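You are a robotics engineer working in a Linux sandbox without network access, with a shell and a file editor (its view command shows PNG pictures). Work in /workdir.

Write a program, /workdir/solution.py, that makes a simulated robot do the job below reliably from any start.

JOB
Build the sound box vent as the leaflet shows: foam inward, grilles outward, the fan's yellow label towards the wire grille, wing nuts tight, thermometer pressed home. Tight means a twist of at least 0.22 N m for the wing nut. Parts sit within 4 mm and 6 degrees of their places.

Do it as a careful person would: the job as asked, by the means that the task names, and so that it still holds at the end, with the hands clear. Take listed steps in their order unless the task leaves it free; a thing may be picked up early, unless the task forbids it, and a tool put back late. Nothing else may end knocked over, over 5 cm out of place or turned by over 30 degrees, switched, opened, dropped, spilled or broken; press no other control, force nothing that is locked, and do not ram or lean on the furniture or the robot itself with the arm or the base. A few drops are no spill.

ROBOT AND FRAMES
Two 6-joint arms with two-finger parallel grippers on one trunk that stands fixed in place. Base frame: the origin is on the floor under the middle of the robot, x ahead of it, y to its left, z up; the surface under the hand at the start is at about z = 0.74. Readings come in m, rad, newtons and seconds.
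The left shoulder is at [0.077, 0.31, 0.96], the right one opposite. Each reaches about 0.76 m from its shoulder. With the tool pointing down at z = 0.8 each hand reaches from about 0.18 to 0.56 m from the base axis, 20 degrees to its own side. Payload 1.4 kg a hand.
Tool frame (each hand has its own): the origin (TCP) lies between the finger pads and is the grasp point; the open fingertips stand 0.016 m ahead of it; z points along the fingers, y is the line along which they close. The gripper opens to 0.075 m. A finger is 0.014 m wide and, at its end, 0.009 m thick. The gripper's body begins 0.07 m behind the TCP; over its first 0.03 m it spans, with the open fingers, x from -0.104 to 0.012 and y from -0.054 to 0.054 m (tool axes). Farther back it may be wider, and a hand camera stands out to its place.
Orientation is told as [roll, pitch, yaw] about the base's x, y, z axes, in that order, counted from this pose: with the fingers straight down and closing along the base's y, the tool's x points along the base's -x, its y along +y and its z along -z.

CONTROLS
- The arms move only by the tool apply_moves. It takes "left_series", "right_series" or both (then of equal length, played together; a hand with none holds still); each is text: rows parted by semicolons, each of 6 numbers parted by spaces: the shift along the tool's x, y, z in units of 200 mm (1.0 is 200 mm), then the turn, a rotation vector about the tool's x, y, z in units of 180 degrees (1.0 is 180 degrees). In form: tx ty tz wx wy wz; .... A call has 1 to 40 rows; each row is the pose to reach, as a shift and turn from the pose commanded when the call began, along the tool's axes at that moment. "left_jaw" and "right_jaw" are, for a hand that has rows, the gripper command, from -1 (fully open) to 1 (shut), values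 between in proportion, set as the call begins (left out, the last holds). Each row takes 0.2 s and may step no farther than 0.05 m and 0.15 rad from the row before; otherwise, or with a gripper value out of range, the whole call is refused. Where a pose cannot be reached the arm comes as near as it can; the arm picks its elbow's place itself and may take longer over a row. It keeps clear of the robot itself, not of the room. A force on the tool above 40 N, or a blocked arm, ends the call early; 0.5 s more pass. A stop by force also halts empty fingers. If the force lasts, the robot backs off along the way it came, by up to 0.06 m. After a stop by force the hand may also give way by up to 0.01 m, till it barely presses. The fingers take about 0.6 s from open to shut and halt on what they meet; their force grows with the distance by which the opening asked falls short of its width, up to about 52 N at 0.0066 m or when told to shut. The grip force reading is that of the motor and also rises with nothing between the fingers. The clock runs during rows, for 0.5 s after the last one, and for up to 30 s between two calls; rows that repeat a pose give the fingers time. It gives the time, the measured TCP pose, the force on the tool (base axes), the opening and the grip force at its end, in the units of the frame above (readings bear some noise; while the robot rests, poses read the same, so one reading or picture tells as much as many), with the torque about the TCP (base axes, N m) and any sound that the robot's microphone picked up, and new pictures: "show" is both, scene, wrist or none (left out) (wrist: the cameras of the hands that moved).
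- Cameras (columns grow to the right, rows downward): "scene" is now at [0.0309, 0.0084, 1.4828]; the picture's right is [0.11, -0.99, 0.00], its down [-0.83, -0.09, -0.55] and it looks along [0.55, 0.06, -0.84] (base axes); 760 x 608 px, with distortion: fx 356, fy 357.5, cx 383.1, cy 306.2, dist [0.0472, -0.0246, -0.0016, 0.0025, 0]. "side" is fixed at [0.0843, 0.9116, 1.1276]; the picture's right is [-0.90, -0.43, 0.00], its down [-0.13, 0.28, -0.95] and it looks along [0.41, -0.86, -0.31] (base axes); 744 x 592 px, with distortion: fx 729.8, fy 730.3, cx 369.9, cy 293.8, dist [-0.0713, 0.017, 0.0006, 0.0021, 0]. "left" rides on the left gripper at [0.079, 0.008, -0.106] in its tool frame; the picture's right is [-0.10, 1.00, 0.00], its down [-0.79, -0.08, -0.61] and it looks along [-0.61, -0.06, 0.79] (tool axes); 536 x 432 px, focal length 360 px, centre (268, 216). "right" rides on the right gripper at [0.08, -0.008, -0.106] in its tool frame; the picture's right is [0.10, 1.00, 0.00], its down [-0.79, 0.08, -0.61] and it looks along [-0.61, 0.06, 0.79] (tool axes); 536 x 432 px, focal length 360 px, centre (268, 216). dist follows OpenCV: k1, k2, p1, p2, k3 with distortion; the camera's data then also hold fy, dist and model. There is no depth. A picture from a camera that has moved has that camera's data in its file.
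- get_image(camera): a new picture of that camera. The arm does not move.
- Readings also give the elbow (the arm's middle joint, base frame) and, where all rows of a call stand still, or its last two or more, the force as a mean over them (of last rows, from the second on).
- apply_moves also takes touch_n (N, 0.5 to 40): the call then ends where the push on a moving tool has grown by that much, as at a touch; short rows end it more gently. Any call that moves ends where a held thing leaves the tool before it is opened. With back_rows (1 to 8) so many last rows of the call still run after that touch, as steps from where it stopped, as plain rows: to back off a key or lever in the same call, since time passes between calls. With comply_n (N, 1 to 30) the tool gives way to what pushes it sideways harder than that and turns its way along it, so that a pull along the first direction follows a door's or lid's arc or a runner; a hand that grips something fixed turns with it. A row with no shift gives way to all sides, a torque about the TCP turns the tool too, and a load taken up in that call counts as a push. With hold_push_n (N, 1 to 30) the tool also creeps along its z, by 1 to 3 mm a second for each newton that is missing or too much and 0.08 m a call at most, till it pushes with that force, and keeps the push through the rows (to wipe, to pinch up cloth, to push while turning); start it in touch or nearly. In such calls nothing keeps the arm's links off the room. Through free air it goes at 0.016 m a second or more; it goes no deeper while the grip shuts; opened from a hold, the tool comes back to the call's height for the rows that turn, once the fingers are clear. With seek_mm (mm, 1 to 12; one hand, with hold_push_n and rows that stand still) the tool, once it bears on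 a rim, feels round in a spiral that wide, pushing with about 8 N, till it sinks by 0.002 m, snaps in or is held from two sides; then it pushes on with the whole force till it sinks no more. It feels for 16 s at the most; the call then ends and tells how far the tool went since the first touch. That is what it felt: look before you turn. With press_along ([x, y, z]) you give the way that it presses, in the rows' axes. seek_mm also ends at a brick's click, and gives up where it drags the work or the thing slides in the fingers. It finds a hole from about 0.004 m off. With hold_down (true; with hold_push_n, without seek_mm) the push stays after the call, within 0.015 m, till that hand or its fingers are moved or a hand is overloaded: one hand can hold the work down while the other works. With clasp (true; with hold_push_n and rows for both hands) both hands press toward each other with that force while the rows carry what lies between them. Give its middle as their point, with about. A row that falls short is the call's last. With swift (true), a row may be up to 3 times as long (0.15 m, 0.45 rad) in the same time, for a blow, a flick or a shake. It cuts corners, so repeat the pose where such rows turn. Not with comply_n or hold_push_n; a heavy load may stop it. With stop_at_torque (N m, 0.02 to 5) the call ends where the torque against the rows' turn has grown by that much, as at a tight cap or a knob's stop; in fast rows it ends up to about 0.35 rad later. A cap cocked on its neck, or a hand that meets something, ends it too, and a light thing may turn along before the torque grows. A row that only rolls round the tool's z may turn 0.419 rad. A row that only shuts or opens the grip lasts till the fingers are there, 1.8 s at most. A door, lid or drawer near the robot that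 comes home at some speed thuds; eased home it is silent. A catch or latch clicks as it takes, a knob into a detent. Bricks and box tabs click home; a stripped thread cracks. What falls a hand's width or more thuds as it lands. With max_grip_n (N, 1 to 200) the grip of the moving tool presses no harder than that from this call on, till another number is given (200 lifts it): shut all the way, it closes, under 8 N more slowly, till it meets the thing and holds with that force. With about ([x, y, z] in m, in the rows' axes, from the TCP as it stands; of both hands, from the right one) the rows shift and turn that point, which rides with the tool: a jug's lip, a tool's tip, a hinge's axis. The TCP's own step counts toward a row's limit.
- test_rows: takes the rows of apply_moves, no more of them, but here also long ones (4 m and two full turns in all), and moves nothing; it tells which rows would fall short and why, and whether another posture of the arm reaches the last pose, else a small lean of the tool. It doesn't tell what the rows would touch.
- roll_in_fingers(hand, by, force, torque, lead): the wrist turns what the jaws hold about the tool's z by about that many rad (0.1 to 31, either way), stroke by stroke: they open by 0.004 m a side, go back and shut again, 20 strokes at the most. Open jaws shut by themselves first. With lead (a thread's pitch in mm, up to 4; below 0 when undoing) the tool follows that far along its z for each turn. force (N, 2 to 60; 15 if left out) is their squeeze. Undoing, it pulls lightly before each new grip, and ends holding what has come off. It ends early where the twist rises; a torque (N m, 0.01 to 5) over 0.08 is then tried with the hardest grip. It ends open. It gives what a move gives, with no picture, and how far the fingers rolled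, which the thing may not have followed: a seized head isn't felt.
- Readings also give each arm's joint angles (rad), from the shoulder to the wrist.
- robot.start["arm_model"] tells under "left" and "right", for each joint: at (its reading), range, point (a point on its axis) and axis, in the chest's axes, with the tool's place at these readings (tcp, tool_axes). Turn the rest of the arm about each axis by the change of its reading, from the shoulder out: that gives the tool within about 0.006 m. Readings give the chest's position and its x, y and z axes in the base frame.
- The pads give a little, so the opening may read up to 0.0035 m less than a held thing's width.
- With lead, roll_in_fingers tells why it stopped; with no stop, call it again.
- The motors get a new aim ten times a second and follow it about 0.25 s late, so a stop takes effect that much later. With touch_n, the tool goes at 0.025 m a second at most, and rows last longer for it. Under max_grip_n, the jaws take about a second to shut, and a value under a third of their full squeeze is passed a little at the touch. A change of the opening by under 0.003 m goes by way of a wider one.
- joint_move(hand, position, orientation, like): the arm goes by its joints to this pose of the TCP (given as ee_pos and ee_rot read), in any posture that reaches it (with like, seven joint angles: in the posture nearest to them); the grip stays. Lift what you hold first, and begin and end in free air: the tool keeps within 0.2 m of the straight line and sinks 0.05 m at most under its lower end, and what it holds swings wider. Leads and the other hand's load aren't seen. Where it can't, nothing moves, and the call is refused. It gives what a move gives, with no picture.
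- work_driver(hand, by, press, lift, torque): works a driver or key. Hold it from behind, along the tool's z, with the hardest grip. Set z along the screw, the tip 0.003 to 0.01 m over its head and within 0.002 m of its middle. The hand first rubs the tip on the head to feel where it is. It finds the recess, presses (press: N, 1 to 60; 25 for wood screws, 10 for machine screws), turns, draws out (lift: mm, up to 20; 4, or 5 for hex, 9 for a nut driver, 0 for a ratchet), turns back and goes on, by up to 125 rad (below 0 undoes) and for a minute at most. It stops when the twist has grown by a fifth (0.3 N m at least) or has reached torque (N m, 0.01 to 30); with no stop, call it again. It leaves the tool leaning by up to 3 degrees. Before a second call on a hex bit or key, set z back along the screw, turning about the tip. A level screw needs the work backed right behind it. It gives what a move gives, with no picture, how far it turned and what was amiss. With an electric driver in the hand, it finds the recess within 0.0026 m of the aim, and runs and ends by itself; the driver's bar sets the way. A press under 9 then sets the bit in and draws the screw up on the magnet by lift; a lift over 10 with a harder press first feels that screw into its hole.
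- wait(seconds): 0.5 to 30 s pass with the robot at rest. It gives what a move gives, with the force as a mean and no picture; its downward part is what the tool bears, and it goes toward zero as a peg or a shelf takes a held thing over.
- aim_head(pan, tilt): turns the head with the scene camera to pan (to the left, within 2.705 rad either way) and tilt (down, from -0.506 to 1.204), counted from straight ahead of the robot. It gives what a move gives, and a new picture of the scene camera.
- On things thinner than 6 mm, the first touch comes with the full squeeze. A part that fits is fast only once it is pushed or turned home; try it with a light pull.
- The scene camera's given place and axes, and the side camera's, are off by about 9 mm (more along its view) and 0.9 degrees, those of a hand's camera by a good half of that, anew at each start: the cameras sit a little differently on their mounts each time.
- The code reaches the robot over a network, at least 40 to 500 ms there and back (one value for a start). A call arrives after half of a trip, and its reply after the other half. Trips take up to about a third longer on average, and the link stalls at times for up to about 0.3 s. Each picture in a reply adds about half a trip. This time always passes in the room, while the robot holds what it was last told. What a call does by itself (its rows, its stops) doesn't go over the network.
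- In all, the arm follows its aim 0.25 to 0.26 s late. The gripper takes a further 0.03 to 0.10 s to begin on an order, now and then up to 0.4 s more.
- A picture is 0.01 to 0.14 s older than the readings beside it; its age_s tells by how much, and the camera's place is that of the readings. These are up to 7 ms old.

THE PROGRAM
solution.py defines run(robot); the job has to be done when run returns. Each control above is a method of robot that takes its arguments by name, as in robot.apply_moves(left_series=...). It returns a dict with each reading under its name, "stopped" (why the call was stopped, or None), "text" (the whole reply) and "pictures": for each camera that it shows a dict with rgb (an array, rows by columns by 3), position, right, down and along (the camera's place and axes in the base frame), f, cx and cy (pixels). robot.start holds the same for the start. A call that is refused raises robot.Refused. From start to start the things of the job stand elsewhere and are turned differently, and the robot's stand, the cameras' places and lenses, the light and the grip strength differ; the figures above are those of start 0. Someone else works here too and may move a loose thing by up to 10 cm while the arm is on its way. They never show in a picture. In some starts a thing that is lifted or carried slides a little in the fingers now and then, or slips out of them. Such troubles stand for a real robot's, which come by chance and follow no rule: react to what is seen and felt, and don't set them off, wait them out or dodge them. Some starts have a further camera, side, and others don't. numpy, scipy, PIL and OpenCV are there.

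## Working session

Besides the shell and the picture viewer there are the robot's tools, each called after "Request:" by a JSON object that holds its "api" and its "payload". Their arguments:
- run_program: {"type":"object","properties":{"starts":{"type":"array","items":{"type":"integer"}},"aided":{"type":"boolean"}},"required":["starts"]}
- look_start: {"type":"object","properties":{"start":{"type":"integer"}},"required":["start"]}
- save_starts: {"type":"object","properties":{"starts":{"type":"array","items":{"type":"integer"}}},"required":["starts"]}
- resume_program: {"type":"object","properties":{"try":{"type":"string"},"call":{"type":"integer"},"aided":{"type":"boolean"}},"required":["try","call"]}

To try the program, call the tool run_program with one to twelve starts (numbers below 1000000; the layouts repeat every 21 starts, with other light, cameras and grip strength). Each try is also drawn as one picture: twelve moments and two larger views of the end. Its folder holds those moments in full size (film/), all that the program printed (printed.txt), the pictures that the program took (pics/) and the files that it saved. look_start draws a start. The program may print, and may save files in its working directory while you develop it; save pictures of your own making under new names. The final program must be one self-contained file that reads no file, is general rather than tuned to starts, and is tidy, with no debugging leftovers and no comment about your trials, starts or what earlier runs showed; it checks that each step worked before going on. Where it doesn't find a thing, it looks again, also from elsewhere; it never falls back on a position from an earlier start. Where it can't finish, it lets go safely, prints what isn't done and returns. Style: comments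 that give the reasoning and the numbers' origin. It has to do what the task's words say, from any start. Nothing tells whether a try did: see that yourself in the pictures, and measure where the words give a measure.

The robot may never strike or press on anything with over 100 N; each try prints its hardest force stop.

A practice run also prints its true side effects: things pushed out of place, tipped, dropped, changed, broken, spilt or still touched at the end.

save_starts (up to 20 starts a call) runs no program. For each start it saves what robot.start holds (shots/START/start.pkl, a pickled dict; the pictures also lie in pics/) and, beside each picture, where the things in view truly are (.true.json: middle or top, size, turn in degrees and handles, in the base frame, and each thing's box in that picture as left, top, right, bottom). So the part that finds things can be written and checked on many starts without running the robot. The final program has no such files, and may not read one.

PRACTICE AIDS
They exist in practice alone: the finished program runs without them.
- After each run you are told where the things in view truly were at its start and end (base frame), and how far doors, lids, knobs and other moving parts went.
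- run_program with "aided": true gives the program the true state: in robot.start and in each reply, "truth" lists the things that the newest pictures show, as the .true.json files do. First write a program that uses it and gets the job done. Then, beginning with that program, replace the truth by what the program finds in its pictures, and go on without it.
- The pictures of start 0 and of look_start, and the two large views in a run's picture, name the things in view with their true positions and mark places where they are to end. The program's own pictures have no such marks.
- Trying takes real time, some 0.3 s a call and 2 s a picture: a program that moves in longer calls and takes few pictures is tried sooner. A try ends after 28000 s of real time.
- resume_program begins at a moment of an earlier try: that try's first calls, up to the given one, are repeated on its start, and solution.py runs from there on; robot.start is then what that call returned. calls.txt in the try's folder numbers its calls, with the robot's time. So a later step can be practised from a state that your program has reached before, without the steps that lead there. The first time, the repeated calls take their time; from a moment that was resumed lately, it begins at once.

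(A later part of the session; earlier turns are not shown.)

```bash
cd /workdir; cat dev/k5.py; cat dev/k2.py; cat dev/ed.py; cat mockall.sh
```

```text
# ---------------------------------------------------------------------------------------------
# Choosing grips, hands and places to regrip.

X, Y, Z = np.eye(3)
# The corners of a fingertip, in the tool's axes (mm).
TIP = np.array([[8.3, 0, 15.6], [-4.2, 0, 15.6], [-11.1, 0, 9.3]])
BEAM = Shape(box(OTHER, 30, 30, 30))
Grip = collections.namedtuple("Grip", "pose width cost skew", defaults=[0.0])


def pinch(point, across, toward, depth=0.0):
    """The tool's pose (from mm) closing along `across`, the fingers pointing along `toward`,
    with the point that far ahead of the TCP."""
    return pose((point - depth * toward) * MM, np.stack([np.cross(across, toward), across, toward], -1))


def slant(degrees, way=X):
    """Straight down, leant towards a level direction."""
    return way * math.sin(degrees * DEG) - Z * math.cos(degrees * DEG)


def tip_pinch(across, tilt, above=1.5):
    """A pinch of a small thing that stands on its origin, the fingertips that far (mm) above its base."""
    T = pinch(np.zeros(3), across, slant(tilt, np.cross(Z, across)))
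    tips = carry(T, TIP * MM)
    return pose(-tips[:2].mean(0) * [1, 1, 0] + (above * MM - tips[:, 2].min()) * Z) @ T


def heading(degrees):
    return turn(2, degrees * DEG) @ X


@functools.cache
def grips(kind, dragging=False):
    """The ways to hold a thing, in its own axes, as arrays. The cost says how little a way is liked."""
    low, high = SHAPES[kind].corners.min(0) / MM, SHAPES[kind].corners.max(0) / MM
    ways = []
    for flip, tilt in itertools.product((1, -1), range(-80, 81, 8)):
        lean = (tilt / 45) ** 2
        if kind in SEATS:
            # By an edge, deep enough for the whole pad (it ends 10 mm behind the TCP): the top, or else an end or the foot.
            y, width, end = (low[1] + high[1]) / 2, high[1] - low[1], high[0] - 11
            for x in range(-96, 97, 12) if kind == "wall" else (-end, 0, end):
                ways.append((pinch(np.array([x, y, high[2] - 12]), flip * Y, slant(tilt)), width, lean + abs(x) / (150 if kind == "wall" else 80)))
            if abs(tilt) <= 48 and tilt % 16 == 0:
                for x, z, a in [(side * end, z, -90 * side) for side in (1, -1) for z in (13, 43)] + [(0, 10, 180)]:
                    ways.append((pinch(np.array([x, y, z]), flip * Y, slant(a + tilt)), width, lean + 1))
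        if kind == "lid" and not dragging and abs(tilt) <= 48:
            ways += [(pinch(np.array([-3, 0, z]), flip * Y, slant(tilt)), 20.4, lean + (z - 28) / 5) for z in (28, 32)]
        if abs(tilt) > 40:
            continue
        if kind == "baffle":
            # Across its width, which is the only way when it lies flat.
            for z, side in itertools.product((43, 72), (-88, 0, 88)):
                ways.append((pinch(z * Z, flip * X, slant(side + tilt, Y), 8), 60, 1.5))
        if kind in ("filter", "louvre", "grille"):
            # Lying flat, these are narrow enough for the fingers only across the tab.
            ways += [(pinch(-8 * Z, flip * X, slant(side + tilt, Y), 11), 36, 2.5) for side in (-88, 88)]
        if kind == "floor":
            # By the web between a wall's slot and the board's edge.
            ways += [(pinch(y * Y + 9 * Z, flip * Y, slant(tilt)), 22.1, lean) for y in (-74, 74)]
        if kind == "lid" and dragging:
            # Leaning across the handle, one fingertip at its foot and the other over its far edge.
            for roll in range(-21, 22, 3):
                R = turn(0, roll * DEG)
                width = 20.4 * R[1, 1] + 19 * abs(R[2, 1])
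                tips = np.array([-3, 0, 10]) - np.sign(roll) * (10.2 * Y - width / 2 * R @ Y)
                ways.append((pinch(tips, flip * R @ Y, R @ slant(tilt), 15), width, 3 * lean + abs(roll) / 15))
        if kind == "buffer":
            ways += [(tip_pinch(flip * heading(a), tilt), 22, lean) for a in range(0, 180, 20)]
        if kind == "nut":
            # By the hub, the wings standing out between the fingers, and high enough to clear the buffer in the end.
            ways.append((tip_pinch(flip * Y, tilt, 3), 14, 3 * lean))
        if kind == "thermometer":
            for a in range(0, 180, 30):
                across = flip * heading(a)
                for side in (0, 88, 180, -88):
                    toward = slant(side + tilt, np.cross(Z, across))
                    ways += [(pinch(5.6 * Z, across, toward, depth), 39.5, lean / 4 + depth / 20) for depth in (4, 10)]
                    # The stem will do to fetch it by.
                    ways += [(pinch(-17 * Z, across, toward, 10), 4.9, 1.5)] * (side != 0 and tilt % 16 == 0)
                # Or the dial between face and back, the fingertips stopping short of the stem.
                if tilt % 16 == 0:
                    ways += [(pinch(5.6 * Z + 13 * across, face * Z, -turn(2, tilt * DEG) @ across, 9), 11.3, 1) for face in (1, -1)]
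    poses, widths, costs = map(np.array, zip(*ways))
    return Grip(poses, widths * MM, costs)


class Seat:
    """A place for a thing: a pose on a parent; how deep the thing sinks in after its first touch; how far
    aside (along its y) it comes down; and how far (rad) the hand must be able to turn it there."""

    def __init__(self, parent, T, depth=0.0, aside=0.0, twist=0.0, cost=0.0):
        self.parent, self.T, self.depth, self.aside, self.twist, self.cost = parent, T, depth, aside, twist, cost

    @property
    def pose(self):
        return self.parent.pose @ self.T


def opening_for(width, skew=0.0):
    return np.minimum(width + 0.014 + 0.04 * np.abs(np.sin(skew)), OPENING)


def skewed(thing, T, angle):
    """Tool poses turned on the spot: about the vertical, or about the lid's handle, since the lid has room only to tilt."""
    axis = thing.pose[:3, 0] if thing.name == "lid" else Z
    return pose(T[..., :3, 3], Rotation.from_rotvec(angle * axis).as_matrix() @ T[..., :3, :3])


def hover(shape, T, obstacles):
    """How far a thing must rise from T to be 12 mm above whatever stands within 20 mm of it."""
    heights = np.arange(0.012, 0.2, 0.004)
    room = clearance(boxes([(up(heights) @ T, shape)]), obstacles, 0.02)
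    return next((h for k, h in enumerate(heights) if (room[k:] >= np.minimum(0.02, 0.0115 + heights[k:] - h)).all()), 0.2)


def rise(thing, T, tool):
    """How far the tool must rise for its fingertips to be 15 mm above the thing at T (the floor's studs aside)."""
    corners = thing.shape.corners[:8 if thing.name == "floor" else None]
    return np.maximum(carry(T, corners)[..., 2].max(-1)[..., None] + 0.031 - tool[..., 2, 3], 0.02)


def strain(room):
    """The cost of a posture by the room (rad) it leaves to the joints' ends, which corrections will need."""
    safe = np.maximum(room, 0.01)
    return np.where(room > 0.01, (0.035 / safe) ** 2 + 0.02 / safe, np.inf)


class Planner:
    """Finds the hand, the grip and the stops on the way that bring a thing to one of its goals."""

    def __init__(self, room, thing, holder=None, dragging=False, variety=0.0):
        self.room, self.thing, self.holder, self.dragging = room, thing, holder, dragging
        self.arms, self.around = list(room.rig.arms.values()), room.obstacles([thing])
        ways = grips(thing.name, dragging)
        ways = ways.pose, ways.width, ways.cost + variety * room.world.random.uniform(size=len(ways.cost))
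        if holder:
            ways = (np.concatenate([[v], rest]) for v, rest in zip((inv(thing.pose) @ holder.pose, holder.width, 0), ways))
        self.ways, self.skews = Grip(*ways), {}

    def widen(self):
        """For a thing that lies awkwardly, add the best few of many grips that are strewn about the usual ones."""
        usual, random, count = self.ways, self.room.world.random, 12000
        k = random.integers(len(usual.cost), size=count)
        poses = usual.pose[k] @ nudge(random.uniform(-1, 1, (count, 6)) * [0.012, 0, 0.01, 0, 9 * DEG, 0])
        # The thing must have its full width between the pads at a point 8 mm from their ends.
        pads = poses[:, :3, 3] + 0.0075 * poses[:, :3, 2] + np.array([[[1]], [[-1]]]) * poses[:, :3, 1] * (usual.width[k, None] / 2 - 0.001)
        tools = self.thing.pose @ poses
        near = np.max([arm.solve(skewed(self.thing, tools, a))[1] for arm in self.arms for a in (-0.4, 0, 0.4)], 0) > 0.01
        ok = np.flatnonzero((self.thing.shape.distance(pads) < 0).all(0) & near & (tools[:, 2, 2] < 0))[:500]
        self.ways = Grip(poses[ok], usual.width[k[ok]], np.minimum(usual.cost[k[ok]], 2) + 2)
        cost = np.min([self.costs(arm, None, True) for arm in self.arms], 0) if len(ok) else np.zeros(0)
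        best = np.argsort(cost)[:min(60, np.isfinite(cost).sum())]
        self.ways = Grip(*(np.concatenate([old, new[best]]) for old, new in zip(usual[:3], self.ways)))
        return self

    def grip(self, number, arm=None):
        return Grip(*(v[number] for v in self.ways[:3]), self.skews[arm][number] if arm in self.skews else 0.0)

    def costs(self, arm, seat, exact):
        """The cost of each grip at a seat (None: where the thing is), by reach and (exact) by clearance.
        A thing that stands free may be taken askew, since the closing pads turn it square."""
        if seat or self.thing.parent or self.dragging or self.thing.name in ("buffer", "nut"):
            return self.square_costs(arm, seat, exact)
        angles = np.array([0, 12, -12, 24, -24, 36, -36][:3 if abs(self.thing.pose[2, 2]) < 0.9 else None]) * DEG / (1 + 2 * (self.thing.name == "lid"))
        cost = np.array([self.square_costs(arm, None, exact, a) + 5 * abs(a) + 0.7 * bool(a) for a in angles])
        self.skews[arm] = angles[cost.argmin(0)]
        return cost.min(0)

    def square_costs(self, arm, seat, exact, skew=0.0):
        thing, ways = self.thing, self.ways
        present = (np.arange(len(ways.cost)) == 0) & bool(self.holder)
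        if self.holder and not seat:
            return np.where(present & (arm is self.holder), 0, np.inf)
        place = seat.pose if seat else thing.pose
        tools = skewed(thing, place @ ways.pose, skew)
        lift = rise(thing, place, tools)
        (low, room), (high, more) = arm.solve(tools), arm.solve(up(lift) @ tools)
        room, fine = np.minimum(room, more), 0.0
        if exact and not self.dragging:
            # Clear of all around it: a must on the way down to a seat, and welcome on the way up.
            top, more = arm.solve(up(np.maximum(lift, hover(thing.shape, place, self.around))) @ tools)
            high = np.where(more[:, None] > 0.01, top, high)
            room, fine = (np.minimum(room, more), 0.0) if seat else (room, 2.0 * (more <= 0.01))
        if seat and seat.depth:
            # A leaning hand aims less well, and its camera sees less of the place.
            fine += 25 * (1 + tools[:, 2, 2]) ** 2
        if seat and seat.twist:
            turned = place @ pose(R=turn(2, np.linspace(-0.05, 1, 8) * seat.twist))[:, None] @ ways.pose
            room = np.minimum(room, arm.solve(up(0.02) @ turned)[1].min(0))
            # A hand that leans by more than 8 degrees wrenches at what it turns; a regrip is better than that.
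            fine += 250 * (1 + tools[:, 2, 2])
        cost = np.where((tools[:, 2, 2] < 0.1) & ~(present & (arm is not self.holder)), strain(room) + fine, np.inf)
        ok = np.flatnonzero(np.isfinite(cost))
        if exact and len(ok):
            opening = opening_for(ways.width[ok], skew)
            spare = np.min([clearance(arm.boxes(q[ok], opening), self.around, 0.02) for q in (low, (low + high) / 2, high)], 0)
            if not self.dragging:
                own = clearance(arm.boxes(low[ok], opening), boxes([(place, thing.shape)]), 0.02)
                spare = np.where((own > 0.001 * bool(skew)) | present[ok], spare, -1)
            if skew and thing.name != "lid":
                swung = clearance(boxes([(np.vstack([[place], tools[ok] @ inv(ways.pose[ok])]) + up(0.006) - up(0), thing.shape)]), self.around)
                spare = np.where(swung[1:] > min(swung[0] - 0.004, 0.002), spare, -1)
            cost[ok] += np.where(spare > 0, 0.003 / (np.abs(spare) + 0.001), np.inf)
            if not seat:
                # From above the thing, the hand's camera should see it past its neighbours.
                eye = (up(lift) @ tools @ arm.camera.read)[ok, :3, 3]
                beam = [(pose(eye + part * (tools[ok, :3, 3] - eye)), BEAM) for part in (0.15, 0.3, 0.45)]
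                cost[ok] += 4 * (clearance(boxes(beam), self.around, 0.005) < 0)
        return cost

    def leg(self, goals, rests=(), dearest=1e3):
        """The first leg (arm, grip, seat) of the cheapest way, putting the thing down on the rests to regrip
        where need be. Clearance, which takes long, is reckoned only for the places that the best way uses."""
        seats = [None, *goals, *rests]
        fees = np.array([np.inf] + [seat.cost for seat in seats[1:]])
        # Until it is reckoned, clearance is taken to cost as much as a gap of 2 mm.
        cost = np.array([[self.costs(arm, seat, False) + 1 for seat in seats] for arm in self.arms])
        checked = set()
        while True:
            to_go = np.where(np.arange(len(seats)) <= len(goals), 0, np.inf)
            for _ in range(3):
                arriving = cost + (to_go + fees)[:, None]
                total = cost + (arriving.min(1) + self.ways.cost + 2)[:, None]
                to_go = np.minimum(to_go, total.min((0, 2)))
            if total[:, 0].min() > dearest:
                return None
            legs, at = [], 0
            while not 0 < at <= len(goals):
                a, g = np.unravel_index(total[:, at].argmin(), total[:, at].shape)
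                legs.append((a, g, at, at := arriving[a, :, g].argmin()))
            unchecked = {(a, p) for a, _, *ends in legs for p in ends} - checked
            if not unchecked:
                a, g, _, p = legs[0]
                say("  plan", self.thing.name, [(self.arms[a].name, self.ways.pose[g, :3, 3] * 1e3, self.ways.pose[g, :3, 2], seats[p].parent.name + "%.0f,%.0f,%.0f" % (*seats[p].pose[:2, 3] * 1e3, yaw_of(seats[p].pose) / DEG)) for a, g, _, p in legs], total[:, 0].min(), len(checked), self.grip(g, self.arms[a]).skew / DEG)
                return self.arms[a], self.grip(g, self.arms[a]), seats[p]
            for a, p in unchecked:
                cost[a, p] = self.costs(self.arms[a], seats[p], True)
            checked |= unchecked

    def meeting(self, goals):
        """A hand-over on the way to a goal: the giver and its grip, the taker and its grip, and the thing's pose in the air."""
        arms, ways, random = self.arms, self.ways, self.room.world.random
        first = np.array([self.costs(arm, None, True) for arm in arms]) + ways.cost
        last = np.min([[self.costs(arm, seat, True) for arm in arms] for seat in goals], 0) + ways.cost
        pairs = []
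        for a, g in np.argwhere(first < np.sort(first.ravel())[min(60, first.size - 1)]):
            h = np.flatnonzero(np.isfinite(last[1 - a]))
            giving = boxes(arms[a].parts(ways.pose[g], opening_for(ways.width[g])))
            spare = np.min([clearance(boxes(arms[1 - a].parts(ways.pose[h] @ up(-back), opening_for(ways.width[h]))), giving, 0.02)
                            for back in (0, 0.02)], 0)
            pairs += [(first[a, g] + last[1 - a, k] + 0.01 / s, a, g, k) for k, s in zip(h, spare) if s > 0.003]
        airs = pose(random.uniform([0.27, -0.15, 0.9], [0.45, 0.15, 1.1], (6000, 3)), Rotation.random(6000, random).as_matrix())
        for _, a, g, h in sorted(pairs)[:40]:
            (q, room), (p, more) = [arm.solve(airs @ ways.pose[k] @ up(np.array([[0], [-0.06]]))) for arm, k in ((arms[a], g), (arms[1 - a], h))]
            room = np.minimum(room, more).min(0)
            for k in np.argsort(-room)[:12]:
                giving, taking = arms[a].boxes(q[:1, k], ways.width[g]), arms[1 - a].boxes(p[:, k], opening_for(ways.width[h]))
                if room[k] > 0.15 and min(clearance(both, self.around).min() for both in (giving, taking)) > 0.03 \
                        and (clearance(taking, (giving[0][0], giving[1])) > [0.002, 0.025]).all():
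                    say("  meeting", arms[a].name, ways.pose[g, :3, 1:3].T, ways.pose[h, :3, 1:3].T, airs[k, :3, 3] * 1e3, room[k], q[0, k] / DEG, p[0, k] / DEG)
                    return arms[a], self.grip(g, arms[a]), arms[1 - a], self.grip(h), airs[k]
        return None


# ---------------------------------------------------------------------------------------------
# The kit, measured from pictures (mm). A panel's origin is the middle of its shoulder, with x along it,
# z up and its marked side (grille, foam or label) towards +y; so a seated panel's origin lies on its board.

TABLE_Z = 0.74
TALL, TAB, LID = 85, 11, 9
STUDS = [(x, y) for x in (-138, 138) for y in (-73, 73)]
STUD_TOP = 116


def slot(x, y, long, wide, across=False):
    a, b = (wide, long) if across else (long, wide)
    return box(SLOT, (x - a / 2, x + a / 2), (y - b / 2, y + b / 2), (-1, 0.02))


def panel(material, length, tab, *faces, tall=TALL):
    return Shape(box(material, length, 12, (0, tall)), box(material, tab, 12, (-TAB, 0)), *faces)


def wing(side):
    outline = [(5, 3), (5, 8.6), (9.6, 17.2), (16.8, 17.2), (18.7, 12.2), (15.1, 5.3), (9, 3)]
    return CHROME, np.array([[side * x, y, z] for x, z in outline for y in (-1.8, 1.8)], float)


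# Where the leaflet puts each panel on the floor: x, y (mm) and the way its marked side faces (degrees of yaw).
SEATS = {"baffle": [(-52, 14, 90), (-2, -14, 90), (48, 14, 90)], "fan": [(98, 0, -90)], "filter": [(-100, 0, 90)],
         "louvre": [(-140, 0, 90)], "grille": [(140, 0, -90)], "wall": [(0, 56, 180), (0, -56, 0)]}
# How the kit comes on its rack, whose shallow slots hold it 2 mm high, and on its tray.
RACKED = {"filter": [(0, 0, 0, 2)], "louvre": [(-118, 0, 180, 2)], "grille": [(118, 0, 180, 2)],
          "wall": [(0, 115, 0, 2), (0, 170, 0, 2)]}
RACK_BAFFLES = [(x, 57.3, 0, 2) for x in (-105.7, 0, 105.7)]
ON_TRAY = {kind: [(x, y, 0) for y in (82.5, 27.5, -27.5, -82.5)] for kind, x in (("buffer", -75), ("nut", -15))}
PROBE_HOLE = (72, 0)

SHAPES = {
    "floor": Shape(box(WOOD, 320, 170, (-18, 0)), slot(98, 0, 82, 27.3, True),
                   *[slot(x, y, 121.3, 13.8) for x, y, _ in SEATS["wall"]],
                   *[slot(x, y, 37.6, 13.6, True) for kind in ("baffle", "filter", "louvre", "grille") for x, y, _ in SEATS[kind]],
                   *[rod(METAL, 5.7, (0, STUD_TOP - 0.5), at, sides=8) for at in STUDS]),
    "lid": Shape(box(WOOD, 320.5, 170.5, (0.5, LID)), box(WOOD, (-49.5, 34.5), 20.4, (LID, 29)),
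                 *[rod(HOLE, 8.2, (8, LID + 0.02), at, sides=8) for at in STUDS], rod(HOLE, 5.6, (8, LID + 0.02), PROBE_HOLE, sides=8)),
    "rack": Shape(box(WOOD, 332.5, (-25, 197), (-18, 0)), *[slot(x, y, 37.6, 13.6) for x, y, *_ in RACK_BAFFLES]),
    "tray": Shape(box(WOOD, 241, 231, (-37, 0))),
    "baffle": panel(WOOD, 60, 36, *[box(DARK, 58, (6 * side, 10.5 * side), (1, 82.3)) for side in (1, -1)], tall=84.3),
    "filter": panel(BLUE, 88, 36),
    "louvre": panel(WOOD, 88, 36, rod(METAL, 74, (6, 9), (0, 42), 1), rod(OTHER, 63, (-6.02, -5), (0, 42), 1)),
    "grille": panel(WOOD, 88, 36, rod(OTHER, 72, (6, 9), (0, 42), 1), rod(OTHER, 63, (-6.02, -5), (0, 42), 1)),
    "wall": panel(WOOD, 292, 120, box(DARK, 286, (6, 10.4), (0.5, 83))),
    "fan": Shape(box(DARK, 79.8, 24.9, (-12, 67.8)), rod(YELLOW, 32, (11, 12.47), (0, 28), 1)),
    "buffer": Shape(rod(DARK, 22, (0, 8))),
    "nut": Shape(rod(CHROME, 14, (0, 9), sides=12), wing(1), wing(-1)),
    "thermometer": Shape(rod(CHROME, 39.5, (0, 11.3), sides=20), rod(DIAL, 37, (10.5, 11.32)), rod(CHROME, 4.9, (-30, 0), sides=8)),
    "leaflet": Shape(box(PAPER, 4, 414, (0, 302))),
}
LEAFLET_LEAN = 26.6 * DEG


def place(x, y, yaw=0, z=0):
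    return flat_pose(x * MM, y * MM, z * MM, yaw * DEG)
def sub(f,a,b,n=1):
    s=open('/workdir/dev/'+f).read(); assert a in s,(f,a); open('/workdir/dev/'+f,'w').write(s.replace(a,b) if n==0 else s.replace(a,b,n))
def between(f,a,b,new):
    s=open('/workdir/dev/'+f).read(); i=s.index(a); j=s.index(b,i) if b else len(s); open('/workdir/dev/'+f,'w').write(s[:i]+new+s[j:])
#!/bin/bash
# mockall.sh verbose layouts...
cd /workdir; export OMP_NUM_THREADS=1 OPENBLAS_NUM_THREADS=1; V=$1; shift
printf '%s\n' "$@" | xargs -P2 -I{} sh -c "python dev/mock.py $V {} > tmp/mock_{}.txt 2>&1"
for l in "$@"; do tail -1 tmp/mock_$l.txt | cut -c1-330; done
```

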